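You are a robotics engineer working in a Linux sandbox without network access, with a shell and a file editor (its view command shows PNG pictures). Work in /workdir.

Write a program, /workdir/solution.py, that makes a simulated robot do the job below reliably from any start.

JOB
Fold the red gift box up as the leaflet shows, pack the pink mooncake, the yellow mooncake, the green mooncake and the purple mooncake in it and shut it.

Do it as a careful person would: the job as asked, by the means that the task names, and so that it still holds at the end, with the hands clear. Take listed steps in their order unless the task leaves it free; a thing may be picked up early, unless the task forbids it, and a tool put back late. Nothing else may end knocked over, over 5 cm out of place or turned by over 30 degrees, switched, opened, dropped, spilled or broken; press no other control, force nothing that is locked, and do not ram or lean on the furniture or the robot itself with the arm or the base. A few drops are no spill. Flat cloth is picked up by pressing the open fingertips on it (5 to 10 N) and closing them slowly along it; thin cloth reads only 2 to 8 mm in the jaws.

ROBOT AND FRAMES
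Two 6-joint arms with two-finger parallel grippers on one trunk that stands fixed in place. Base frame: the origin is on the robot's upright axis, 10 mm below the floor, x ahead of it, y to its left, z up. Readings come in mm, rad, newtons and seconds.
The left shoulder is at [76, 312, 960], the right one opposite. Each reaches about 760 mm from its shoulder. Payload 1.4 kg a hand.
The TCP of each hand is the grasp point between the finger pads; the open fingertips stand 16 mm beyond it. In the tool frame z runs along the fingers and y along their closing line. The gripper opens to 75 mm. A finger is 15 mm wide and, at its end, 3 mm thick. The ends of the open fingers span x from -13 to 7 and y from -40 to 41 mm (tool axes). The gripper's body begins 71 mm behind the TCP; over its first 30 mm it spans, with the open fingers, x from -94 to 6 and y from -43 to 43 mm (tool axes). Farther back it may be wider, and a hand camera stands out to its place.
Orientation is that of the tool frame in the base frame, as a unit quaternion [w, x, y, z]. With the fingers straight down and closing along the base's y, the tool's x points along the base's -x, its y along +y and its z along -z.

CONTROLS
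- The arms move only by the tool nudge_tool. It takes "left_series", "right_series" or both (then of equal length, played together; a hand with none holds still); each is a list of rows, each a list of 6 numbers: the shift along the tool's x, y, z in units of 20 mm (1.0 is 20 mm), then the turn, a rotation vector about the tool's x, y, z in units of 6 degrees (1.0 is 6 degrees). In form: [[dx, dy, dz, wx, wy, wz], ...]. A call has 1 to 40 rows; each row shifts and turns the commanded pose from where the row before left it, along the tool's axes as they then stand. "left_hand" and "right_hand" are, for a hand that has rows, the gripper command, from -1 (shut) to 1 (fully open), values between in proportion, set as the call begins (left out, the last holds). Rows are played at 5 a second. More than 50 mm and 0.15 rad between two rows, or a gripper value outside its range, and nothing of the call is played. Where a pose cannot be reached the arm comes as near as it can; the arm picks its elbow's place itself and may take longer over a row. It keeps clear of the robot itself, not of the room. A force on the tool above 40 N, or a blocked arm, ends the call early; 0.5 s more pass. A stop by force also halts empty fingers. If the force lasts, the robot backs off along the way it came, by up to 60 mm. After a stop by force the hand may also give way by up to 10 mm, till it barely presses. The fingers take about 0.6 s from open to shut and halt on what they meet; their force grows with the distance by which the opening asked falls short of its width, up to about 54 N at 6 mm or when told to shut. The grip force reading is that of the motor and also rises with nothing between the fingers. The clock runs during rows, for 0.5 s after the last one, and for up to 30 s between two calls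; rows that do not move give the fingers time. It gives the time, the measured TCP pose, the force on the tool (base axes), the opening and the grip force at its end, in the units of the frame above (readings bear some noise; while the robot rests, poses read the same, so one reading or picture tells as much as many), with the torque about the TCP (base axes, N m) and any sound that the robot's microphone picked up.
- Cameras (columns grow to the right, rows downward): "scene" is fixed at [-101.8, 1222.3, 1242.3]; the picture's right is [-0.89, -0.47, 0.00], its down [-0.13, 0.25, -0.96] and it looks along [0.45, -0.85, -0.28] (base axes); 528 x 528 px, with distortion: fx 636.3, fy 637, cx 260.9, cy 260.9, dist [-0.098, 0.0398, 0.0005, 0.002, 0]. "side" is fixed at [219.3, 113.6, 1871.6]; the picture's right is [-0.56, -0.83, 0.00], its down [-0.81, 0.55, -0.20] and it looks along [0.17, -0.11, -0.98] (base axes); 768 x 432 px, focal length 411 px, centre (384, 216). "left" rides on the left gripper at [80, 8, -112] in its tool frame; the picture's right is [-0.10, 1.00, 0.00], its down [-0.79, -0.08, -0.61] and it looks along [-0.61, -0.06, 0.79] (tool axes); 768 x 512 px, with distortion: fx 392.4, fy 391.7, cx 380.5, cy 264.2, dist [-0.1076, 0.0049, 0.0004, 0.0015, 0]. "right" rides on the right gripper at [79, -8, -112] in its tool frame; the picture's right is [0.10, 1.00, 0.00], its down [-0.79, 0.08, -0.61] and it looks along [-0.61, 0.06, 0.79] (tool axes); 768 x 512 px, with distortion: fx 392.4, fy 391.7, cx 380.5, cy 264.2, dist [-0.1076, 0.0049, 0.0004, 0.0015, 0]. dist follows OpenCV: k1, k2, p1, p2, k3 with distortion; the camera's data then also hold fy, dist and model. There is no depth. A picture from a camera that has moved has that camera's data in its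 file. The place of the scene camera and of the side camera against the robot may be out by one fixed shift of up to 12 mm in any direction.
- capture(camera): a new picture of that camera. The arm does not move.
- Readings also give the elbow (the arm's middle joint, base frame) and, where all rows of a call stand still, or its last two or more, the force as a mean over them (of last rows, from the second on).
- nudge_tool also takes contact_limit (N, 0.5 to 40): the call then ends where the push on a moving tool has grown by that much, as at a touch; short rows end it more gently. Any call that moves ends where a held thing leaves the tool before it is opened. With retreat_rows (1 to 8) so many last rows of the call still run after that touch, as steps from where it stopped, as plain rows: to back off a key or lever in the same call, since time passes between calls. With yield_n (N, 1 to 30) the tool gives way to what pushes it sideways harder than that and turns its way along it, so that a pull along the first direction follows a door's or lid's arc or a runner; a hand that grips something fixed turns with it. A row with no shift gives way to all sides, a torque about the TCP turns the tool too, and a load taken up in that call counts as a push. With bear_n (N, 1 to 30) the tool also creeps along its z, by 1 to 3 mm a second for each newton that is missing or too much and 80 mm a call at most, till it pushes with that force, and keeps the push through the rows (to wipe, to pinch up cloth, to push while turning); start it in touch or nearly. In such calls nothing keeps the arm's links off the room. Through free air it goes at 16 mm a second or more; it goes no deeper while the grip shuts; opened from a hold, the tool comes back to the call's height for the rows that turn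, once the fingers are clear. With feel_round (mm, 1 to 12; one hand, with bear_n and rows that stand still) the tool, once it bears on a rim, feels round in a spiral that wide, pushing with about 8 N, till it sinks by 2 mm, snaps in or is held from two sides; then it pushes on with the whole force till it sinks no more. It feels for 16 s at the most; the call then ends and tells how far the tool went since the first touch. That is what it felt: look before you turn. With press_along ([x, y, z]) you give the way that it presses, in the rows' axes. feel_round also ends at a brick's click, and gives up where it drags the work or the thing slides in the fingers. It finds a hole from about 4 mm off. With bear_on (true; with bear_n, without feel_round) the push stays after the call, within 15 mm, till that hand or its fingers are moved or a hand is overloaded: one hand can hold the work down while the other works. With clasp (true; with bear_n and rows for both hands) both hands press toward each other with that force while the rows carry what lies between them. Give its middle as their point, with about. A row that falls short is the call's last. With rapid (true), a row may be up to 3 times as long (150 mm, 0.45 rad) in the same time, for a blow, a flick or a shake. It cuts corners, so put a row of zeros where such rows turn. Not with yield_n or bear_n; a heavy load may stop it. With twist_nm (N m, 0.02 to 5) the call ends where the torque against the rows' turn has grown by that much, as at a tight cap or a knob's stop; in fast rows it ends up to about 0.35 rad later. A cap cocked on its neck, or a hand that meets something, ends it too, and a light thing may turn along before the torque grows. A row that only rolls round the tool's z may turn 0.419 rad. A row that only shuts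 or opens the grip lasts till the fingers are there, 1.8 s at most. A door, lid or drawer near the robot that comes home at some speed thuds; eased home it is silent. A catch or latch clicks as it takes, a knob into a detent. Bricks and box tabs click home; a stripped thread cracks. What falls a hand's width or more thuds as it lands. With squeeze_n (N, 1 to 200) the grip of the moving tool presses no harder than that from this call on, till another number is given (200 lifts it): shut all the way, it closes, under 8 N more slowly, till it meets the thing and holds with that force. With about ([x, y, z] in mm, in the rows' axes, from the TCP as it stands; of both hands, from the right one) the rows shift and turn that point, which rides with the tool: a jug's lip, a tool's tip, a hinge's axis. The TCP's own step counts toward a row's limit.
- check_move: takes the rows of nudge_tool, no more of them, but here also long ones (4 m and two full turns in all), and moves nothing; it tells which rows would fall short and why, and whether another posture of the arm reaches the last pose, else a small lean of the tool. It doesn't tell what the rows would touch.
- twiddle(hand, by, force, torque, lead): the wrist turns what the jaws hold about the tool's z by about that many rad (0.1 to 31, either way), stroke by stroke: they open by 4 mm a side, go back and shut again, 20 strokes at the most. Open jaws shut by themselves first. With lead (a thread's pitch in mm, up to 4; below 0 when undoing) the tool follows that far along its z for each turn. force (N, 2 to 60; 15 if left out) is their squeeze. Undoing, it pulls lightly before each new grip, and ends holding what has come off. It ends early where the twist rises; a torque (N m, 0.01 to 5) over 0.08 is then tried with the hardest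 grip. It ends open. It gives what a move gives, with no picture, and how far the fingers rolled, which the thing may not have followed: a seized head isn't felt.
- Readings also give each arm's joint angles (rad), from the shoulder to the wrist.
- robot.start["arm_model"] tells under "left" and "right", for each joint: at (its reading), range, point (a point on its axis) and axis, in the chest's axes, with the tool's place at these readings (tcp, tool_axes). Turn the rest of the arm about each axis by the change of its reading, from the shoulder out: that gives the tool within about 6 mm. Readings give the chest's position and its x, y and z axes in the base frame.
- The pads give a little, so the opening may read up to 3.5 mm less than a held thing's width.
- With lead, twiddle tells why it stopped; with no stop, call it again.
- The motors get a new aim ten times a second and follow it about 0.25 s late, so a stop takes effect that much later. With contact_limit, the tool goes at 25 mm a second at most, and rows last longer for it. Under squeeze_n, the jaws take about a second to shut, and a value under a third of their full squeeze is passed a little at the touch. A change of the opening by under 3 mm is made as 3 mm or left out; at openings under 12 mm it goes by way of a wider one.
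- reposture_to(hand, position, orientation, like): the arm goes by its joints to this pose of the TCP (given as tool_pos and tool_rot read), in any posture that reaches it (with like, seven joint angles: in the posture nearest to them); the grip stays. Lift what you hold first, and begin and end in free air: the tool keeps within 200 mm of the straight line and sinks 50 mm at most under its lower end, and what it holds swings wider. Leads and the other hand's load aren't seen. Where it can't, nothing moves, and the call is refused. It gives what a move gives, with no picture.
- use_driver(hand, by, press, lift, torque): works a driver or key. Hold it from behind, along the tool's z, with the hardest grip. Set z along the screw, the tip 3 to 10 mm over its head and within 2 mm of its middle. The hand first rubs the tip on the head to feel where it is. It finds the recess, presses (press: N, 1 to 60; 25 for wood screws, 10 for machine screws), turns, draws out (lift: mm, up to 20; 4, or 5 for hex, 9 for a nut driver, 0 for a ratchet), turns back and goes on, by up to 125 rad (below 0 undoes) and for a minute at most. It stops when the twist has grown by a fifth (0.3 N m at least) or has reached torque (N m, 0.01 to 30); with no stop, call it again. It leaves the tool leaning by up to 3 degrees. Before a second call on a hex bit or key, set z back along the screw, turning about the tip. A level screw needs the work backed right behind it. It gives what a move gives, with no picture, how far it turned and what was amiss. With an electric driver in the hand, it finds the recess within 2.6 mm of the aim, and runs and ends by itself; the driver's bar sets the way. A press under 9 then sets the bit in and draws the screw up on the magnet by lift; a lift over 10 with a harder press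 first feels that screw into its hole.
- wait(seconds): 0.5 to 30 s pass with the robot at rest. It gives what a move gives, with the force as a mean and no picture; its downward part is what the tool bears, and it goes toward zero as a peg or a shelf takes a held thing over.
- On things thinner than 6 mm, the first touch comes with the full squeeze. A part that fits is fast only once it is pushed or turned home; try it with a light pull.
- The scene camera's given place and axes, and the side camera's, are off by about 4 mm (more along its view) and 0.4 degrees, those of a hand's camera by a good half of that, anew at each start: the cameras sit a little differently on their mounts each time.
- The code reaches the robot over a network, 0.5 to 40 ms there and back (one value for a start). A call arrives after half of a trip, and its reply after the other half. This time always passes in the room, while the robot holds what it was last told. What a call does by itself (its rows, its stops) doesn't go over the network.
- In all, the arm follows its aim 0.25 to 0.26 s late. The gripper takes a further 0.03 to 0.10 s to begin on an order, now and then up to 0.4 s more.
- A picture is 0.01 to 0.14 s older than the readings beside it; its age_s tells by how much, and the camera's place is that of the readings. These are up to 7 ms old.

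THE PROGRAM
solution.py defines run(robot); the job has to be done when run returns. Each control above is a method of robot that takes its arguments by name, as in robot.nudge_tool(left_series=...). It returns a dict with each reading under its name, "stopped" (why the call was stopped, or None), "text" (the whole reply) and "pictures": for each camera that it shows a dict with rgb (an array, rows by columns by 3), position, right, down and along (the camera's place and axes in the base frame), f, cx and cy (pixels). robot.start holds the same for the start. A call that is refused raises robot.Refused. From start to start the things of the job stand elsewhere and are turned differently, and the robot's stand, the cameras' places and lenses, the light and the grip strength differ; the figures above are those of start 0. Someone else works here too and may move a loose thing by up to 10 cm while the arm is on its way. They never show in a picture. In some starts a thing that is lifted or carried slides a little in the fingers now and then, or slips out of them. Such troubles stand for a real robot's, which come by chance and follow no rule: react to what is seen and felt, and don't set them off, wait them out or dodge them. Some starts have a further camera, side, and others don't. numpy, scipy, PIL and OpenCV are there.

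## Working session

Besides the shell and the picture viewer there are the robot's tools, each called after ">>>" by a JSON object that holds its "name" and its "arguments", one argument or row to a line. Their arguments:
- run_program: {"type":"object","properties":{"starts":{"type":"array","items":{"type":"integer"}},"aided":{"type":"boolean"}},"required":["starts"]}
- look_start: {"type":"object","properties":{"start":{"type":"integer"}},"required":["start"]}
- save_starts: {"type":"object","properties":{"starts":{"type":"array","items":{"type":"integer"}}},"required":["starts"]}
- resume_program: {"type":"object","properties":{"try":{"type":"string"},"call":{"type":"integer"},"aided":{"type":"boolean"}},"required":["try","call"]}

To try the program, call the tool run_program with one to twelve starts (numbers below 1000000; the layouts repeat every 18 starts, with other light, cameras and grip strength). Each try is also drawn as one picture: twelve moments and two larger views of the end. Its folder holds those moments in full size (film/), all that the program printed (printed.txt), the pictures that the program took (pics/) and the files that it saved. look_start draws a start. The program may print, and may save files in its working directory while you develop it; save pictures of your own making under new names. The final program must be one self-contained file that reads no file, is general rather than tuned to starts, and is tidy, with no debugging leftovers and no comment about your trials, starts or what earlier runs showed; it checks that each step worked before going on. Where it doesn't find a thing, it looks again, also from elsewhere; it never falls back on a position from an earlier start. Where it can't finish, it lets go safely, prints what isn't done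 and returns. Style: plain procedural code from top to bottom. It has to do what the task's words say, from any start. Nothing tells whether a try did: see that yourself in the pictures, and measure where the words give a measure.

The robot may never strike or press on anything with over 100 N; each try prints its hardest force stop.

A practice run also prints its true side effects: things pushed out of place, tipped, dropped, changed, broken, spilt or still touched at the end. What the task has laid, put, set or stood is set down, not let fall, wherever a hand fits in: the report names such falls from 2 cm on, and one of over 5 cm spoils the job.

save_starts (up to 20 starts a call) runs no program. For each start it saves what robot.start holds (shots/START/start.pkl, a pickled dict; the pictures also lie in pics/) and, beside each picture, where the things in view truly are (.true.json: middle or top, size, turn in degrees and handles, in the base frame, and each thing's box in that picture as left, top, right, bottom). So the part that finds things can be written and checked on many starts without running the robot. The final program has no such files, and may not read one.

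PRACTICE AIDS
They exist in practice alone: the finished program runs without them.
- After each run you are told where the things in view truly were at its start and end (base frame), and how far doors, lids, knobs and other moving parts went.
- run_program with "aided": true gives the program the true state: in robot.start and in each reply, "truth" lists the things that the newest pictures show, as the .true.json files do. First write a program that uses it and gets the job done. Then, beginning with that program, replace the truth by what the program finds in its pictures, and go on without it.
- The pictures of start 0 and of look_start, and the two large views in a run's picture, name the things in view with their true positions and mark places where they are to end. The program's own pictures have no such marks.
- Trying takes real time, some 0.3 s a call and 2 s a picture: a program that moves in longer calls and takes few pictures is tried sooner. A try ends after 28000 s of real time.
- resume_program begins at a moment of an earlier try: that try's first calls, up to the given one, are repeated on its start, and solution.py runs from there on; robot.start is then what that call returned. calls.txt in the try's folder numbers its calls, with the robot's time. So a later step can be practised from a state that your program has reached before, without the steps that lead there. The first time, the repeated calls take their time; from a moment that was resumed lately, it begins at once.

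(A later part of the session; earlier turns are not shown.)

>>> {"name": "run_program", "arguments": {
  "starts": [200,212,213,214,215,216,217,235,253,233],
  "aided": true
}}

```text
start 200: the program ran to its end; ended at 916 s after 542 calls; force stops 0; side effects: none; picture: runs/092_start200/film.png
truly, at the start (base frame, mm): red gift box middle [308.0, 19.0, 735.0], turned -83.0 degrees; pink mooncake middle [507.0, -232.0, 746.0], turned -104.0 degrees; red gift box inside top [312.0, 19.0, 737.0], turned -83.0 degrees; yellow mooncake middle [612.0, -121.0, 746.0], turned -147.0 degrees; green mooncake middle [393.0, 332.0, 746.0], turned -173.0 degrees; purple mooncake middle [520.0, 343.0, 746.0], turned 131.0 degrees; red gift box right inner wall middle [330.0, -161.0, 735.0], turned to 0.0 degrees (shut 90.0, open 0.0); red gift box right wall top middle [326.0, -130.0, 735.0], turned to 0.0 degrees (shut 90.0, open 0.0); red gift box left inner wall middle [285.0, 199.0, 735.0], turned to 0.0 degrees (shut 90.0, open 0.0); red gift box right front ear middle [231.0, -105.0, 735.0], turned to -0.0 degrees (shut 90.0, open 0.0); red gift box right outer wall middle [322.0, -98.0, 735.0], turned to 0.0 degrees (shut 90.0, open 0.0); red gift box left wall top middle [289.0, 168.0, 735.0], turned to 0.0 degrees (shut 90.0, open 0.0); red gift box right back ear middle [413.0, -82.0, 735.0], turned to 0.0 degrees (shut 90.0, open 0.0); red gift box left outer wall middle [293.0, 136.0, 735.0], turned to 0.0 degrees (shut 90.0, open 0.0)
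truly, at the end (base frame, mm): red gift box middle [411.0, 15.0, 735.0], turned -89.0 degrees; red gift box left wall top middle [410.0, 100.0, 794.0], turned to 82.6 degrees (shut 90.0, open 0.0); red gift box left outer wall middle [410.0, 104.0, 765.0], turned to 89.6 degrees (shut 90.0, open 0.0); red gift box left inner wall middle [410.0, 96.0, 766.0], turned to 96.6 degrees (shut 90.0, open 0.0); red gift box right wall top middle [413.0, -70.0, 794.0], turned to 80.8 degrees (shut 90.0, open 0.0); red gift box right outer wall middle [413.0, -73.0, 765.0], turned to 89.6 degrees (shut 90.0, open 0.0)
truly, parts that move: red gift box right inner wall turns from 90 (shut) to 0 (open) degrees: 0 at the start, 0 to 110.2 on the way, 98.4 at the end; red gift box right wall top turns from 90 (shut) to 0 (open) degrees: 0 at the start, 0 to 98.8 on the way, 80.8 at the end; red gift box left inner wall turns from 90 (shut) to 0 (open) degrees: 0 at the start, 0 to 110 on the way, 96.6 at the end; red gift box right front ear turns from 90 (shut) to 0 (open) degrees: -0 at the start, -0 to 151.5 on the way, 89.6 at the end; red gift box right outer wall turns from 90 (shut) to 0 (open) degrees: 0 at the start, 0 to 90.5 on the way, 89.6 at the end; red gift box left wall top turns from 90 (shut) to 0 (open) degrees: 0 at the start, 0 to 97.8 on the way, 82.6 at the end; red gift box right back ear turns from 90 (shut) to 0 (open) degrees: 0 at the start, -47.8 to 140.1 on the way, 89.6 at the end; red gift box left outer wall turns from 90 (shut) to 0 (open) degrees: 0 at the start, -0.1 to 90.6 on the way, 89.6 at the end

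start 212: the program ran to its end; ended at 1192 s after 697 calls; force stops 0; side effects: none; picture: runs/092_start212/film.png
truly, at the start (base frame, mm): red gift box middle [362.0, -106.0, 745.0], turned -130.0 degrees; pink mooncake middle [478.0, -470.0, 756.0], turned 40.0 degrees; red gift box inside top [365.0, -109.0, 747.0], turned -130.0 degrees; yellow mooncake middle [574.0, -379.0, 756.0], turned -66.0 degrees; green mooncake middle [573.0, 190.0, 756.0], turned 16.0 degrees; purple mooncake middle [694.0, 225.0, 756.0], turned 127.0 degrees; red gift box right inner wall middle [246.0, -246.0, 745.0], turned to 0.0 degrees (shut 90.0, open 0.0); red gift box right wall top middle [266.0, -222.0, 745.0], turned to 0.0 degrees (shut 90.0, open 0.0); red gift box right back ear middle [360.0, -252.0, 745.0], turned to 0.0 degrees (shut 90.0, open 0.0); red gift box right lid wing middle [442.0, -301.0, 745.0], turned to 0.0 degrees (shut 90.0, open 0.0); red gift box right outer wall middle [287.0, -197.0, 745.0], turned to 0.0 degrees (shut 90.0, open 0.0); red gift box left front ear middle [363.0, 40.0, 745.0], turned to -0.0 degrees (shut 90.0, open 0.0)
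truly, at the end (base frame, mm): red gift box middle [398.0, 5.0, 745.0], turned -83.0 degrees; pink mooncake middle [439.0, -21.0, 759.0], turned 96.0 degrees; red gift box inside top [402.0, 6.0, 747.0], turned -83.0 degrees; yellow mooncake middle [383.0, -28.0, 759.0], turned -79.0 degrees; green mooncake middle [432.0, 40.0, 759.0], turned 6.0 degrees; purple mooncake middle [373.0, 35.0, 759.0], turned 97.0 degrees; red gift box left lid wing middle [424.0, 83.0, 864.0], turned to 96.8 degrees (shut 90.0, open 0.0); red gift box right lid wing middle [441.0, -65.0, 864.0], turned to 96.8 degrees (shut 90.0, open 0.0); red gift box right wall top middle [408.0, -79.0, 804.0], turned to 80.3 degrees (shut 90.0, open 0.0); red gift box left wall top middle [388.0, 90.0, 803.0], turned to 85.8 degrees (shut 90.0, open 0.0); red gift box right outer wall middle [408.0, -83.0, 774.0], turned to 89.6 degrees (shut 90.0, open 0.0); red gift box right front ear middle [373.0, -84.0, 773.0], turned to 89.6 degrees (shut 90.0, open 0.0); red gift box right inner wall middle [408.0, -76.0, 776.0], turned to 98.9 degrees (shut 90.0, open 0.0); red gift box left outer wall middle [388.0, 93.0, 774.0], turned to 89.5 degrees (shut 90.0, open 0.0); red gift box left inner wall middle [389.0, 86.0, 775.0], turned to 93.4 degrees (shut 90.0, open 0.0); red gift box left front ear middle [353.0, 86.0, 773.0], turned to 89.6 degrees (shut 90.0, open 0.0)
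truly, parts that move: red gift box right inner wall turns from 90 (shut) to 0 (open) degrees: 0 at the start, 0 to 109.8 on the way, 98.9 at the end; red gift box right wall top turns from 90 (shut) to 0 (open) degrees: 0 at the start, 0 to 98.2 on the way, 80.3 at the end; red gift box right back ear turns from 90 (shut) to 0 (open) degrees: 0 at the start, -52.3 to 139.6 on the way, 89.6 at the end; red gift box right lid wing turns from 90 (shut) to 0 (open) degrees: 0 at the start, 0 to 172 on the way, 96.8 at the end; red gift box right outer wall turns from 90 (shut) to 0 (open) degrees: 0 at the start, 0 to 90.6 on the way, 89.6 at the end; red gift box left front ear turns from 90 (shut) to 0 (open) degrees: -0 at the start, -0 to 153.8 on the way, 89.6 at the end; red gift box right front ear turns from 90 (shut) to 0 (open) degrees: -0 at the start, -0 to 151.7 on the way, 89.6 at the end; red gift box back wall turns from 90 (shut) to 0 (open) degrees: -0 at the start, -0.1 to 155.2 on the way, 89.9 at the end
Trouble: the lid is not shut
Trouble: the lid is not shut
Trouble: the lid is not shut

start 213: the program ran to its end; ended at 867 s after 503 calls; force stops 0; side effects: none; picture: runs/092_start213/film.png
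truly, at the start (base frame, mm): red gift box middle [399.0, -73.0, 736.0], turned -108.0 degrees; pink mooncake middle [511.0, -329.0, 747.0], turned -73.0 degrees; red gift box inside top [403.0, -75.0, 738.0], turned -108.0 degrees; yellow mooncake middle [417.0, -377.0, 747.0], turned 32.0 degrees; green mooncake middle [412.0, 222.0, 747.0], turned -31.0 degrees; purple mooncake middle [582.0, 131.0, 747.0], turned -31.0 degrees; red gift box right wall top middle [351.0, -215.0, 736.0], turned to 0.0 degrees (shut 90.0, open 0.0); red gift box right outer wall middle [362.0, -185.0, 736.0], turned to 0.0 degrees (shut 90.0, open 0.0); red gift box right inner wall middle [341.0, -246.0, 736.0], turned to 0.0 degrees (shut 90.0, open 0.0); red gift box right back ear middle [450.0, -210.0, 736.0], turned to 0.0 degrees (shut 90.0, open 0.0); red gift box right front ear middle [276.0, -152.0, 736.0], turned to -0.0 degrees (shut 90.0, open 0.0); red gift box back wall middle [487.0, -103.0, 736.0], turned to -0.0 degrees (shut 90.0, open 0.0); red gift box right lid wing middle [544.0, -226.0, 736.0], turned to 0.0 degrees (shut 90.0, open 0.0); red gift box front wall middle [311.0, -44.0, 736.0], turned to 0.0 degrees (shut 90.0, open 0.0); red gift box left front ear middle [348.0, 63.0, 736.0], turned to -0.0 degrees (shut 90.0, open 0.0); red gift box lid middle [574.0, -132.0, 736.0], turned to -0.0 degrees (shut 90.0, open 0.0)
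truly, at the end (base frame, mm): red gift box middle [397.0, -6.0, 736.0], turned -92.0 degrees; red gift box right wall top middle [394.0, -91.0, 795.0], turned to 81.5 degrees (shut 90.0, open 0.0); red gift box right outer wall middle [394.0, -94.0, 766.0], turned to 89.6 degrees (shut 90.0, open 0.0); red gift box left wall top middle [401.0, 79.0, 795.0], turned to 80.6 degrees (shut 90.0, open 0.0); red gift box right inner wall middle [394.0, -87.0, 767.0], turned to 97.7 degrees (shut 90.0, open 0.0); red gift box right lid wing middle [394.0, -80.0, 771.0], turned to 97.8 degrees (shut 90.0, open 0.0); red gift box left outer wall middle [401.0, 82.0, 766.0], turned to 89.6 degrees (shut 90.0, open 0.0); red gift box left inner wall middle [400.0, 75.0, 767.0], turned to 98.6 degrees (shut 90.0, open 0.0)
truly, parts that move: red gift box right wall top turns from 90 (shut) to 0 (open) degrees: 0 at the start, 0 to 98.2 on the way, 81.5 at the end; red gift box right outer wall turns from 90 (shut) to 0 (open) degrees: 0 at the start, 0 to 90.5 on the way, 89.6 at the end; red gift box right inner wall turns from 90 (shut) to 0 (open) degrees: 0 at the start, 0 to 110 on the way, 97.7 at the end; red gift box right back ear turns from 90 (shut) to 0 (open) degrees: 0 at the start, -41.7 to 137.8 on the way, 89.6 at the end; red gift box right front ear turns from 90 (shut) to 0 (open) degrees: -0 at the start, -0 to 152.7 on the way, 89.6 at the end; red gift box back wall turns from 90 (shut) to 0 (open) degrees: -0 at the start, -0 to 152.1 on the way, 91.3 at the end; red gift box right lid wing turns from 90 (shut) to 0 (open) degrees: 0 at the start, 0 to 172 on the way, 97.8 at the end; red gift box front wall turns from 90 (shut) to 0 (open) degrees: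 0 at the start, 0 to 126.8 on the way, 89.1 at the end

start 214: the program ran to its end; ended at 871 s after 500 calls; force stops 0; side effects: none; picture: runs/092_start214/film.png
truly, at the start (base frame, mm): red gift box middle [463.0, 6.0, 749.0], turned -93.0 degrees; pink mooncake middle [563.0, -191.0, 760.0], turned 88.0 degrees; red gift box inside top [467.0, 6.0, 751.0], turned -93.0 degrees; yellow mooncake middle [578.0, -303.0, 760.0], turned -139.0 degrees; green mooncake middle [577.0, 230.0, 760.0], turned -24.0 degrees; purple mooncake middle [441.0, 344.0, 760.0], turned 151.0 degrees; red gift box right inner wall middle [455.0, -175.0, 749.0], turned to 0.0 degrees (shut 90.0, open 0.0); red gift box left inner wall middle [471.0, 188.0, 749.0], turned to 0.0 degrees (shut 90.0, open 0.0); red gift box left front ear middle [377.0, 124.0, 749.0], turned to -0.0 degrees (shut 90.0, open 0.0); red gift box right wall top middle [456.0, -143.0, 749.0], turned to 0.0 degrees (shut 90.0, open 0.0); red gift box right front ear middle [366.0, -103.0, 749.0], turned to -0.0 degrees (shut 90.0, open 0.0); red gift box left wall top middle [470.0, 156.0, 749.0], turned to 0.0 degrees (shut 90.0, open 0.0); red gift box right outer wall middle [458.0, -111.0, 749.0], turned to 0.0 degrees (shut 90.0, open 0.0)
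truly, at the end (base frame, mm): red gift box middle [384.0, -13.0, 749.0], turned -90.0 degrees; red gift box right wall top middle [384.0, -99.0, 808.0], turned to 80.6 degrees (shut 90.0, open 0.0); red gift box right outer wall middle [384.0, -102.0, 778.0], turned to 89.6 degrees (shut 90.0, open 0.0); red gift box right inner wall middle [384.0, -95.0, 780.0], turned to 98.6 degrees (shut 90.0, open 0.0); red gift box left wall top middle [384.0, 72.0, 808.0], turned to 80.8 degrees (shut 90.0, open 0.0); red gift box left outer wall middle [384.0, 75.0, 778.0], turned to 89.6 degrees (shut 90.0, open 0.0); red gift box left inner wall middle [384.0, 68.0, 780.0], turned to 98.4 degrees (shut 90.0, open 0.0)
truly, parts that move: red gift box right inner wall turns from 90 (shut) to 0 (open) degrees: 0 at the start, 0 to 109.5 on the way, 98.6 at the end; red gift box left inner wall turns from 90 (shut) to 0 (open) degrees: 0 at the start, 0 to 109.7 on the way, 98.4 at the end; red gift box left front ear turns from 90 (shut) to 0 (open) degrees: -0 at the start, -0 to 155.9 on the way, 89.6 at the end; red gift box right wall top turns from 90 (shut) to 0 (open) degrees: 0 at the start, 0 to 98.1 on the way, 80.6 at the end; red gift box right front ear turns from 90 (shut) to 0 (open) degrees: -0 at the start, -0 to 156 on the way, 89.6 at the end; red gift box left wall top turns from 90 (shut) to 0 (open) degrees: 0 at the start, 0 to 96.3 on the way, 80.8 at the end; red gift box right outer wall turns from 90 (shut) to 0 (open) degrees: 0 at the start, 0 to 90.6 on the way, 89.6 at the end; red gift box left outer wall turns from 90 (shut) to 0 (open) degrees: 0 at the start, -0.1 to 90.8 on the way, 89.6 at the end

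start 215: the program ran to its end; ended at 905 s after 525 calls; force stops 0; side effects: none; picture: runs/092_start215/film.png
truly, at the start (base frame, mm): red gift box middle [437.0, -250.0, 747.0], turned 15.0 degrees; pink mooncake middle [225.0, -467.0, 758.0], turned -168.0 degrees; red gift box inside top [436.0, -246.0, 749.0], turned 15.0 degrees; yellow mooncake middle [454.0, -611.0, 758.0], turned -156.0 degrees; green mooncake middle [553.0, -28.0, 758.0], turned 101.0 degrees; purple mooncake middle [574.0, 69.0, 758.0], turned 143.0 degrees; red gift box left wall top middle [292.0, -287.0, 747.0], turned to 0.0 degrees (shut 90.0, open 0.0); red gift box left inner wall middle [261.0, -295.0, 747.0], turned to 0.0 degrees (shut 90.0, open 0.0); red gift box left outer wall middle [323.0, -279.0, 747.0], turned to 0.0 degrees (shut 90.0, open 0.0); red gift box left front ear middle [351.0, -367.0, 747.0], turned to -0.0 degrees (shut 90.0, open 0.0); red gift box left back ear middle [304.0, -189.0, 747.0], turned to 0.0 degrees (shut 90.0, open 0.0); red gift box front wall middle [461.0, -339.0, 747.0], turned to 0.0 degrees (shut 90.0, open 0.0); red gift box back wall middle [414.0, -159.0, 747.0], turned to -0.0 degrees (shut 90.0, open 0.0); red gift box left lid wing middle [295.0, -94.0, 747.0], turned to 0.0 degrees (shut 90.0, open 0.0); red gift box lid middle [391.0, -71.0, 747.0], turned to 0.0 degrees (shut 90.0, open 0.0); red gift box right front ear middle [570.0, -310.0, 747.0], turned to -0.0 degrees (shut 90.0, open 0.0)
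truly, at the end (base frame, mm): red gift box middle [401.0, 9.0, 747.0], turned -94.0 degrees; red gift box left wall top middle [407.0, 94.0, 806.0], turned to 81.1 degrees (shut 90.0, open 0.0); red gift box left outer wall middle [407.0, 98.0, 777.0], turned to 89.6 degrees (shut 90.0, open 0.0); red gift box left inner wall middle [406.0, 91.0, 778.0], turned to 98.1 degrees (shut 90.0, open 0.0); red gift box right wall top middle [396.0, -76.0, 806.0], turned to 80.8 degrees (shut 90.0, open 0.0); red gift box right outer wall middle [396.0, -79.0, 777.0], turned to 89.6 degrees (shut 90.0, open 0.0); red gift box right inner wall middle [396.0, -72.0, 778.0], turned to 98.4 degrees (shut 90.0, open 0.0)
truly, parts that move: red gift box left wall top turns from 90 (shut) to 0 (open) degrees: 0 at the start, 0 to 98 on the way, 81.1 at the end; red gift box left inner wall turns from 90 (shut) to 0 (open) degrees: 0 at the start, 0 to 109.8 on the way, 98.1 at the end; red gift box left outer wall turns from 90 (shut) to 0 (open) degrees: 0 at the start, -0.1 to 90.7 on the way, 89.6 at the end; red gift box left front ear turns from 90 (shut) to 0 (open) degrees: -0 at the start, -0 to 150.2 on the way, 89.6 at the end; red gift box left back ear turns from 90 (shut) to 0 (open) degrees: 0 at the start, -48.5 to 138 on the way, 89.6 at the end; red gift box front wall turns from 90 (shut) to 0 (open) degrees: 0 at the start, 0 to 127.4 on the way, 89.1 at the end; red gift box back wall turns from 90 (shut) to 0 (open) degrees: -0 at the start, -0 to 154 on the way, 91.3 at the end; red gift box left lid wing turns from 90 (shut) to 0 (open) degrees: 0 at the start, 0 to 172 on the way, 96.4 at the end

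start 216: the program ran to its end; ended at 884 s after 518 calls; force stops 0; side effects: none; picture: runs/092_start216/film.png
truly, at the start (base frame, mm): red gift box middle [467.0, 12.0, 738.0], turned -39.0 degrees; pink mooncake middle [532.0, -319.0, 749.0], turned -118.0 degrees; red gift box inside top [469.0, 15.0, 740.0], turned -39.0 degrees; yellow mooncake middle [694.0, -177.0, 749.0], turned 18.0 degrees; green mooncake middle [547.0, 448.0, 749.0], turned 84.0 degrees; purple mooncake middle [439.0, 315.0, 749.0], turned 92.0 degrees; red gift box left back ear middle [437.0, 155.0, 738.0], turned to 0.0 degrees (shut 90.0, open 0.0); red gift box left inner wall middle [326.0, 127.0, 738.0], turned to 0.0 degrees (shut 90.0, open 0.0); red gift box left wall top middle [351.0, 107.0, 738.0], turned to 0.0 degrees (shut 90.0, open 0.0); red gift box left lid wing middle [509.0, 218.0, 738.0], turned to 0.0 degrees (shut 90.0, open 0.0); red gift box left outer wall middle [376.0, 86.0, 738.0], turned to 0.0 degrees (shut 90.0, open 0.0); red gift box back wall middle [526.0, 84.0, 738.0], turned to -0.0 degrees (shut 90.0, open 0.0); red gift box left front ear middle [321.0, 13.0, 738.0], turned to -0.0 degrees (shut 90.0, open 0.0); red gift box lid middle [584.0, 154.0, 738.0], turned to 0.0 degrees (shut 90.0, open 0.0); red gift box tuck flap middle [640.0, 222.0, 738.0], turned to -0.0 degrees (shut 90.0, open 0.0); red gift box front wall middle [408.0, -60.0, 738.0], turned to 0.0 degrees (shut 90.0, open 0.0)
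truly, at the end (base frame, mm): red gift box middle [393.0, 12.0, 738.0], turned -89.0 degrees; red gift box left wall top middle [390.0, 97.0, 797.0], turned to 80.2 degrees (shut 90.0, open 0.0); red gift box left outer wall middle [390.0, 101.0, 768.0], turned to 89.6 degrees (shut 90.0, open 0.0); red gift box left inner wall middle [391.0, 94.0, 769.0], turned to 99.0 degrees (shut 90.0, open 0.0); red gift box right wall top middle [395.0, -73.0, 797.0], turned to 82.4 degrees (shut 90.0, open 0.0); red gift box right outer wall middle [395.0, -76.0, 768.0], turned to 89.6 degrees (shut 90.0, open 0.0); red gift box right inner wall middle [395.0, -69.0, 769.0], turned to 96.8 degrees (shut 90.0, open 0.0); red gift box right lid wing middle [394.0, -62.0, 773.0], turned to 96.9 degrees (shut 90.0, open 0.0)
truly, parts that move: red gift box left back ear turns from 90 (shut) to 0 (open) degrees: 0 at the start, -49.8 to 137 on the way, 89.6 at the end; red gift box left inner wall turns from 90 (shut) to 0 (open) degrees: 0 at the start, 0 to 110.2 on the way, 99 at the end; red gift box left wall top turns from 90 (shut) to 0 (open) degrees: 0 at the start, 0 to 98 on the way, 80.2 at the end; red gift box left lid wing turns from 90 (shut) to 0 (open) degrees: 0 at the start, 0 to 172 on the way, 96.9 at the end; red gift box left outer wall turns from 90 (shut) to 0 (open) degrees: 0 at the start, 0 to 90.6 on the way, 89.6 at the end; red gift box back wall turns from 90 (shut) to 0 (open) degrees: -0 at the start, -0.1 to 154.5 on the way, 91.2 at the end; red gift box left front ear turns from 90 (shut) to 0 (open) degrees: -0 at the start, -0 to 155.8 on the way, 89.6 at the end; red gift box lid turns from 90 (shut) to 0 (open) degrees: 0 at the start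, -32.1 to 90.9 on the way, 90.9 at the end

start 217: the program ran to its end; ended at 1025 s after 639 calls; force stops 0; side effects: none; picture: runs/092_start217/film.png
truly, at the start (base frame, mm): red gift box middle [333.0, -282.0, 742.0], turned -99.0 degrees; pink mooncake middle [238.0, -540.0, 753.0], turned 10.0 degrees; red gift box inside top [337.0, -283.0, 744.0], turned -99.0 degrees; yellow mooncake middle [509.0, -553.0, 753.0], turned 121.0 degrees; green mooncake middle [643.0, -143.0, 753.0], turned 172.0 degrees; purple mooncake middle [448.0, -28.0, 753.0], turned -154.0 degrees; red gift box right wall top middle [311.0, -430.0, 742.0], turned to 0.0 degrees (shut 90.0, open 0.0); red gift box right inner wall middle [306.0, -462.0, 742.0], turned to 0.0 degrees (shut 90.0, open 0.0); red gift box right outer wall middle [316.0, -398.0, 742.0], turned to 0.0 degrees (shut 90.0, open 0.0); red gift box right front ear middle [226.0, -380.0, 742.0], turned to -0.0 degrees (shut 90.0, open 0.0); red gift box right back ear middle [407.0, -408.0, 742.0], turned to 0.0 degrees (shut 90.0, open 0.0); red gift box front wall middle [242.0, -268.0, 742.0], turned to 0.0 degrees (shut 90.0, open 0.0); red gift box back wall middle [425.0, -296.0, 742.0], turned to -0.0 degrees (shut 90.0, open 0.0); red gift box right lid wing middle [503.0, -407.0, 742.0], turned to 0.0 degrees (shut 90.0, open 0.0); red gift box lid middle [516.0, -310.0, 742.0], turned to -0.0 degrees (shut 90.0, open 0.0); red gift box left outer wall middle [351.0, -166.0, 742.0], turned to 0.0 degrees (shut 90.0, open 0.0)
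truly, at the end (base frame, mm): red gift box middle [427.0, -152.0, 742.0], turned -94.0 degrees; pink mooncake middle [238.0, -540.0, 753.0], turned 10.0 degrees; red gift box inside top [431.0, -153.0, 744.0], turned -94.0 degrees; yellow mooncake middle [509.0, -553.0, 753.0], turned 121.0 degrees; green mooncake middle [442.0, -635.0, 753.0], turned 140.0 degrees; purple mooncake middle [419.0, -525.0, 753.0], turned 148.0 degrees; red gift box right inner wall middle [417.0, -309.0, 805.0], turned to 1.0 degrees (shut 90.0, open 0.0); red gift box right lid wing middle [491.0, -254.0, 864.0], turned to 18.0 degrees (shut 90.0, open 0.0); red gift box right wall top middle [418.0, -286.0, 783.0], turned to 1.0 degrees (shut 90.0, open 0.0); red gift box left inner wall middle [436.0, -14.0, 787.0], turned to 54.3 degrees (shut 90.0, open 0.0); red gift box left lid wing middle [511.0, -59.0, 864.0], turned to -0.2 degrees (shut 90.0, open 0.0); red gift box right outer wall middle [420.0, -262.0, 762.0], turned to 41.8 degrees (shut 90.0, open 0.0); red gift box right back ear middle [460.0, -245.0, 773.0], turned to 79.7 degrees (shut 90.0, open 0.0); red gift box left wall top middle [437.0, -6.0, 758.0], turned to 44.3 degrees (shut 90.0, open 0.0); red gift box right front ear middle [375.0, -237.0, 778.0], turned to 84.7 degrees (shut 90.0, open 0.0); red gift box tuck flap middle [514.0, -158.0, 949.0], turned to -0.2 degrees (shut 90.0, open 0.0)
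truly, parts that move: red gift box right wall top turns from 90 (shut) to 0 (open) degrees: 0 at the start, 0 to 5.7 on the way, 1 at the end; red gift box right inner wall turns from 90 (shut) to 0 (open) degrees: 0 at the start, 0 to 4 on the way, 1 at the end; red gift box right outer wall turns from 90 (shut) to 0 (open) degrees: 0 at the start, -0.1 to 90.5 on the way, 41.8 at the end; red gift box right front ear turns from 90 (shut) to 0 (open) degrees: -0 at the start, -0 to 151.4 on the way, 84.7 at the end; red gift box right back ear turns from 90 (shut) to 0 (open) degrees: 0 at the start, -28.4 to 140 on the way, 79.7 at the end; red gift box front wall turns from 90 (shut) to 0 (open) degrees: 0 at the start, 0 to 126.8 on the way, 71.1 at the end; red gift box back wall turns from 90 (shut) to 0 (open) degrees: -0 at the start, -0 to 148.4 on the way, 85.3 at the end; red gift box right lid wing turns from 90 (shut) to 0 (open) degrees: 0 at the start, 0 to 38.3 on the way, 18 at the end
Trouble: the left wall's tabs did not click into their slots
Trouble: the left wall's tabs did not click into their slots
Trouble: the left wall's tabs did not click into their slots

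start 235: the program ran to its end; ended at 1057 s after 612 calls; force stops 0; side effects: none; picture: runs/092_start235/film.png
truly, at the start (base frame, mm): red gift box middle [435.0, 36.0, 749.0], turned -54.0 degrees; pink mooncake middle [550.0, -213.0, 759.0], turned 55.0 degrees; red gift box inside top [438.0, 39.0, 750.0], turned -54.0 degrees; yellow mooncake middle [751.0, -32.0, 759.0], turned 166.0 degrees; green mooncake middle [556.0, 353.0, 759.0], turned -143.0 degrees; purple mooncake middle [336.0, 297.0, 759.0], turned -109.0 degrees; red gift box left inner wall middle [327.0, 183.0, 749.0], turned to 0.0 degrees (shut 90.0, open 0.0); red gift box left wall top middle [346.0, 157.0, 749.0], turned to 0.0 degrees (shut 90.0, open 0.0); red gift box left outer wall middle [365.0, 131.0, 749.0], turned to 0.0 degrees (shut 90.0, open 0.0); red gift box left back ear middle [442.0, 182.0, 749.0], turned to 0.0 degrees (shut 90.0, open 0.0); red gift box left front ear middle [294.0, 73.0, 749.0], turned to -0.0 degrees (shut 90.0, open 0.0); red gift box left lid wing middle [527.0, 226.0, 749.0], turned to 0.0 degrees (shut 90.0, open 0.0); red gift box back wall middle [510.0, 91.0, 749.0], turned to -0.0 degrees (shut 90.0, open 0.0); red gift box lid middle [584.0, 146.0, 749.0], turned to -0.0 degrees (shut 90.0, open 0.0); red gift box front wall middle [360.0, -19.0, 749.0], turned to 0.0 degrees (shut 90.0, open 0.0); red gift box tuck flap middle [654.0, 198.0, 749.0], turned to -0.0 degrees (shut 90.0, open 0.0)
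truly, at the end (base frame, mm): red gift box middle [402.0, 2.0, 749.0], turned -90.0 degrees; red gift box left wall top middle [402.0, 87.0, 808.0], turned to 80.4 degrees (shut 90.0, open 0.0); red gift box right wall top middle [402.0, -83.0, 808.0], turned to 80.4 degrees (shut 90.0, open 0.0); red gift box left outer wall middle [402.0, 91.0, 778.0], turned to 89.6 degrees (shut 90.0, open 0.0); red gift box right outer wall middle [402.0, -86.0, 778.0], turned to 89.6 degrees (shut 90.0, open 0.0); red gift box left inner wall middle [402.0, 84.0, 780.0], turned to 98.8 degrees (shut 90.0, open 0.0); red gift box right inner wall middle [402.0, -79.0, 780.0], turned to 98.8 degrees (shut 90.0, open 0.0)
truly, parts that move: red gift box left inner wall turns from 90 (shut) to 0 (open) degrees: 0 at the start, 0 to 110 on the way, 98.8 at the end; red gift box left wall top turns from 90 (shut) to 0 (open) degrees: 0 at the start, 0 to 97.8 on the way, 80.4 at the end; red gift box left outer wall turns from 90 (shut) to 0 (open) degrees: 0 at the start, -0.1 to 91 on the way, 89.6 at the end; red gift box left back ear turns from 90 (shut) to 0 (open) degrees: 0 at the start, -47.9 to 138 on the way, 89.6 at the end; red gift box left front ear turns from 90 (shut) to 0 (open) degrees: -0 at the start, -0 to 155.5 on the way, 89.6 at the end; red gift box left lid wing turns from 90 (shut) to 0 (open) degrees: 0 at the start, -0.1 to 172 on the way, 96.9 at the end; red gift box back wall turns from 90 (shut) to 0 (open) degrees: -0 at the start, -0 to 153.9 on the way, 91.3 at the end; red gift box lid turns from 90 (shut) to 0 (open) degrees: -0 at the start, -35.4 to 90.8 on the way, 90.8 at the end

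start 253: the program ran to its end; ended at 939 s after 530 calls; force stops 0; side effects: none; picture: runs/092_start253/film.png
truly, at the start (base frame, mm): red gift box middle [333.0, -282.0, 749.0], turned -99.0 degrees; pink mooncake middle [238.0, -540.0, 759.0], turned 10.0 degrees; red gift box inside top [337.0, -283.0, 750.0], turned -99.0 degrees; yellow mooncake middle [509.0, -553.0, 759.0], turned 121.0 degrees; green mooncake middle [643.0, -143.0, 759.0], turned 172.0 degrees; purple mooncake middle [448.0, -28.0, 759.0], turned -154.0 degrees; red gift box right front ear middle [226.0, -380.0, 749.0], turned to -0.0 degrees (shut 90.0, open 0.0); red gift box front wall middle [242.0, -268.0, 749.0], turned to 0.0 degrees (shut 90.0, open 0.0); red gift box right outer wall middle [316.0, -398.0, 749.0], turned to 0.0 degrees (shut 90.0, open 0.0); red gift box right wall top middle [311.0, -430.0, 749.0], turned to 0.0 degrees (shut 90.0, open 0.0); red gift box right inner wall middle [306.0, -462.0, 749.0], turned to 0.0 degrees (shut 90.0, open 0.0); red gift box right back ear middle [407.0, -408.0, 749.0], turned to 0.0 degrees (shut 90.0, open 0.0); red gift box back wall middle [425.0, -296.0, 749.0], turned to -0.0 degrees (shut 90.0, open 0.0); red gift box left front ear middle [260.0, -156.0, 749.0], turned to -0.0 degrees (shut 90.0, open 0.0); red gift box left outer wall middle [351.0, -166.0, 749.0], turned to 0.0 degrees (shut 90.0, open 0.0); red gift box left wall top middle [356.0, -134.0, 749.0], turned to 0.0 degrees (shut 90.0, open 0.0)
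truly, at the end (base frame, mm): red gift box middle [436.0, -145.0, 749.0], turned -91.0 degrees; red gift box right wall top middle [435.0, -230.0, 807.0], turned to 82.7 degrees (shut 90.0, open 0.0); red gift box right outer wall middle [434.0, -233.0, 778.0], turned to 89.6 degrees (shut 90.0, open 0.0); red gift box right inner wall middle [435.0, -226.0, 779.0], turned to 96.6 degrees (shut 90.0, open 0.0); red gift box right lid wing middle [434.0, -219.0, 783.0], turned to 96.3 degrees (shut 90.0, open 0.0); red gift box front wall middle [372.0, -143.0, 777.0], turned to 89.1 degrees (shut 90.0, open 0.0); red gift box tuck flap middle [375.0, -143.0, 777.0], turned to 88.8 degrees (shut 90.0, open 0.0); red gift box lid middle [437.0, -145.0, 804.0], turned to 90.8 degrees (shut 90.0, open 0.0); red gift box back wall middle [500.0, -146.0, 778.0], turned to 91.3 degrees (shut 90.0, open 0.0)
truly, parts that move: red gift box right front ear turns from 90 (shut) to 0 (open) degrees: -0 at the start, -0 to 155 on the way, 89.6 at the end; red gift box front wall turns from 90 (shut) to 0 (open) degrees: 0 at the start, 0 to 127.1 on the way, 89.1 at the end; red gift box right outer wall turns from 90 (shut) to 0 (open) degrees: 0 at the start, -0.1 to 90.7 on the way, 89.6 at the end; red gift box right wall top turns from 90 (shut) to 0 (open) degrees: 0 at the start, 0 to 98.2 on the way, 82.7 at the end; red gift box right inner wall turns from 90 (shut) to 0 (open) degrees: 0 at the start, 0 to 109.6 on the way, 96.6 at the end; red gift box right back ear turns from 90 (shut) to 0 (open) degrees: 0 at the start, -28.4 to 141.9 on the way, 89.6 at the end; red gift box back wall turns from 90 (shut) to 0 (open) degrees: -0 at the start, -0.1 to 148.4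 on the way, 91.3 at the end; red gift box left front ear turns from 90 (shut) to 0 (open) degrees: -0 at the start, -0 to 153.5 on the way, 89.6 at the end

start 233: the program ran to its end; ended at 930 s after 531 calls; force stops 0; side effects: none; picture: runs/092_start233/film.png
truly, at the start (base frame, mm): red gift box middle [437.0, -249.0, 733.0], turned 15.0 degrees; pink mooncake middle [225.0, -467.0, 744.0], turned -168.0 degrees; red gift box inside top [436.0, -245.0, 735.0], turned 15.0 degrees; yellow mooncake middle [454.0, -611.0, 744.0], turned -156.0 degrees; green mooncake middle [553.0, -28.0, 744.0], turned 101.0 degrees; purple mooncake middle [574.0, 69.0, 744.0], turned 143.0 degrees; red gift box left inner wall middle [261.0, -295.0, 733.0], turned to 0.0 degrees (shut 90.0, open 0.0); red gift box left wall top middle [292.0, -287.0, 733.0], turned to 0.0 degrees (shut 90.0, open 0.0); red gift box left outer wall middle [324.0, -279.0, 733.0], turned to 0.0 degrees (shut 90.0, open 0.0); red gift box left back ear middle [304.0, -189.0, 733.0], turned to 0.0 degrees (shut 90.0, open 0.0); red gift box left front ear middle [351.0, -367.0, 733.0], turned to -0.0 degrees (shut 90.0, open 0.0); red gift box left lid wing middle [295.0, -94.0, 733.0], turned to 0.0 degrees (shut 90.0, open 0.0); red gift box back wall middle [414.0, -159.0, 733.0], turned to -0.0 degrees (shut 90.0, open 0.0); red gift box front wall middle [461.0, -339.0, 733.0], turned to 0.0 degrees (shut 90.0, open 0.0); red gift box lid middle [391.0, -71.0, 733.0], turned to 0.0 degrees (shut 90.0, open 0.0); red gift box right outer wall middle [551.0, -220.0, 733.0], turned to 0.0 degrees (shut 90.0, open 0.0)
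truly, at the end (base frame, mm): red gift box middle [408.0, -3.0, 733.0], turned -88.0 degrees; red gift box left wall top middle [404.0, 82.0, 792.0], turned to 81.1 degrees (shut 90.0, open 0.0); red gift box right wall top middle [411.0, -88.0, 792.0], turned to 81.5 degrees (shut 90.0, open 0.0); red gift box left outer wall middle [404.0, 85.0, 762.0], turned to 89.6 degrees (shut 90.0, open 0.0); red gift box right outer wall middle [411.0, -92.0, 762.0], turned to 89.6 degrees (shut 90.0, open 0.0); red gift box left inner wall middle [404.0, 78.0, 764.0], turned to 98.1 degrees (shut 90.0, open 0.0); red gift box right inner wall middle [411.0, -85.0, 764.0], turned to 97.7 degrees (shut 90.0, open 0.0)
truly, parts that move: red gift box left inner wall turns from 90 (shut) to 0 (open) degrees: 0 at the start, 0 to 108.8 on the way, 98.1 at the end; red gift box left wall top turns from 90 (shut) to 0 (open) degrees: 0 at the start, 0 to 98 on the way, 81.1 at the end; red gift box left outer wall turns from 90 (shut) to 0 (open) degrees: 0 at the start, -0.1 to 90.7 on the way, 89.6 at the end; red gift box left back ear turns from 90 (shut) to 0 (open) degrees: 0 at the start, -56.5 to 137.1 on the way, 89.6 at the end; red gift box left front ear turns from 90 (shut) to 0 (open) degrees: -0 at the start, -0 to 153.8 on the way, 89.6 at the end; red gift box left lid wing turns from 90 (shut) to 0 (open) degrees: 0 at the start, 0 to 172 on the way, 97.4 at the end; red gift box back wall turns from 90 (shut) to 0 (open) degrees: -0 at the start, -0.1 to 155.7 on the way, 91.3 at the end; red gift box front wall turns from 90 (shut) to 0 (open) degrees: 0 at the start, 0 to 127.2 on the way, 89.1 at the end
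```

```bash
cd /workdir && ls && cat q && cat w && ./q 092 | head -100
```

```text
ba.py
ck.py
cl.py
dry.py
ed.py
eq.py
eq2.py
exp
fake.py
fake2.py
fin.py
final.py
fitflat.py
fits013.pkl
fl.py
kfit.py
kin.py
lay.py
lays.py
ld.py
lib0.py
lib1.py
lk.py
m.py
mc.py
mk.py
mkw.py
o
ov.py
pics
plan.py
q
runs
s
sheet.py
shots
sim.py
sm.py
solution.py
src
src_080
src_085
src_090
src_091
src_old
start0
sur.py
t.py
t1.py
t2.py
tips.py
tl.py
tr.py
truth18.pkl
util.py
v
w
worlds.pkl
worlds2.pkl
#!/bin/bash
python3 sm.py $1 | sed -E 's/ [0-9]+:([LR][BF]E[-0-9+]+,?)+//g; s/(left|right) hand out of reach, approached as far as the arm can[^*]*/OOR \1 /g; s/MISHAP a hand could not get to where it was sent//g' | cut -c1-700
#!/bin/bash
# w run from to [full]
awk -v a=$2 -v b=$3 '{n=$1+0; if(n>0)k=n} k>=a && k<=b' runs/$1*/out.txt | grep -v "stand_b\|look_ar\| park" | if [ -z "$4" ]; then sed 's/e([^)]*)F([^)]*)//g'; else cat; fi | sed 's/ hand out of reach, approached as far as the arm can//; s/  */ /g' | cut -c1-170
200 |0 |55 |116 |149 |167 |185 |234 |267 c, c c, c |336 **PACKED green False False |442 |519 t=916 L=91 LIW=97 LLW=97 RIW=98 RLW=97 TF=89
212 |0 |53 pu! |113 |146 |164 |182 |231 |264 c, c c, c |332 |416 480:TF47+62 490:TF47+64 |493 498:TF47+64 515:TF55+35 532:TF58+27 549:TF61+27 **MISHAP the lid is not shut 561:TF61+18 566:TF61+12 583:TF59+31 600:TF61+22 617:TF59+35 **MISHAP the lid is not shut 629:TF59+34 634:TF59+35 651:TF60+27 668:TF61+30 685:TF60+16 **MISHAP the lid is not shut 697:TF60+8 **UNFINISHED shutting the lid t=1192 L=8 LIW=93 LLW=97 RIW=99 RLW=97 TF=60
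213 |0 |55 |105 |138 |156 |174 |223 |256 c, c c, c |319 |403 |480 t=867 L=91 LIW=99 LLW=98 RIW=98 RLW=98 TF=89
214 |0 |55 |100 |133 |151 |169 |218 |251 c, c c, c |316 |400 |477 t=871 L=91 LIW=98 LLW=97 RIW=99 RLW=97 TF=89
215 |0 |45 |117 |150 |168 186:e(-4.2 0.9 0.4) |186 195:e(-3.6 1.9 0.0)e(-4.6 2.6 -0.2) 221:e(-5.1 2.4 1.0) 235:e(-5.4 2.4 0.7) |235e(-4.4 1.6 1.1)e(-4.5 1.4 0.1) |268e(-5.3 0.8 -0.1) c, ce(-4.7 3.0 -0.3)e(-4.3 2.4 1.3) c, c 327:e(-3.8 0.5 1.9) |327 |425 434:e(-5.1 2.1 -0.3) 445:e(-4.9 2.0 -1.3) 455:e(-6.1 1.5 -1.0) 467:e(-3.8 -0.1 1.5) 478:e(-5.5 1.7 2.0) 489:e(-4.9 1.7 1.2) 499:e(-5.4 0.8 1.4) |502 507:e(-4.0 3.1 0.6) t=904 L=91 LIW=98 LLW=96 RIW=98 RLW=96 TF=89
216 |0 |55 |111 |159 |177 |195 |244 |277 285:LWT12-12,RFE87-9 c, c c, c |336 |418 |495 t=884 L=91 LIW=99 LLW=97 RIW=97 RLW=97 TF=89
217 |0 |43 |88 |122 |140 |157 |206 |239 293:LWT52+29,LIW64+35,LBE89-14 301:LWT52+27,LIW64+34,LBE88-13 **MISHAP the left wall's tabs did not click into their slots **MISHAP the left wall's tabs did not click into their slots 589:LOW12+51,LWT44+72,LIW54+83,RBE82-8 594:LOW12+52,LWT44+68,LIW54+88,RBE81-8 627:LOW13+51,LWT44+70,LIW54+84,RBE81-8 **MISHAP the left wall's tabs did not click into their slots 639:LOW13+50,LWT44+64,LIW54+90 **UNFINISHED locking the side walls t=1025 LIW=54 RIW=1 RLW=18
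233 |0 |45 |119 |152 |170 |188 |237 |270 c, c c, c |337 |431 |508 t=930 L=91 LIW=98 LLW=97 RIW=98 RLW=98 TF=89
235 |0 |55 ye! |212 |245 |263 |281 |330 |363 c, c c, c |422 pi! ye! |512 |589 t=1057 L=91 LIW=99 LLW=97 RIW=99 RLW=97 TF=89
253 |0 |43 |103 |136 |154 |171 |220 |253 c, c c, c |333 |430 OOR left 
```

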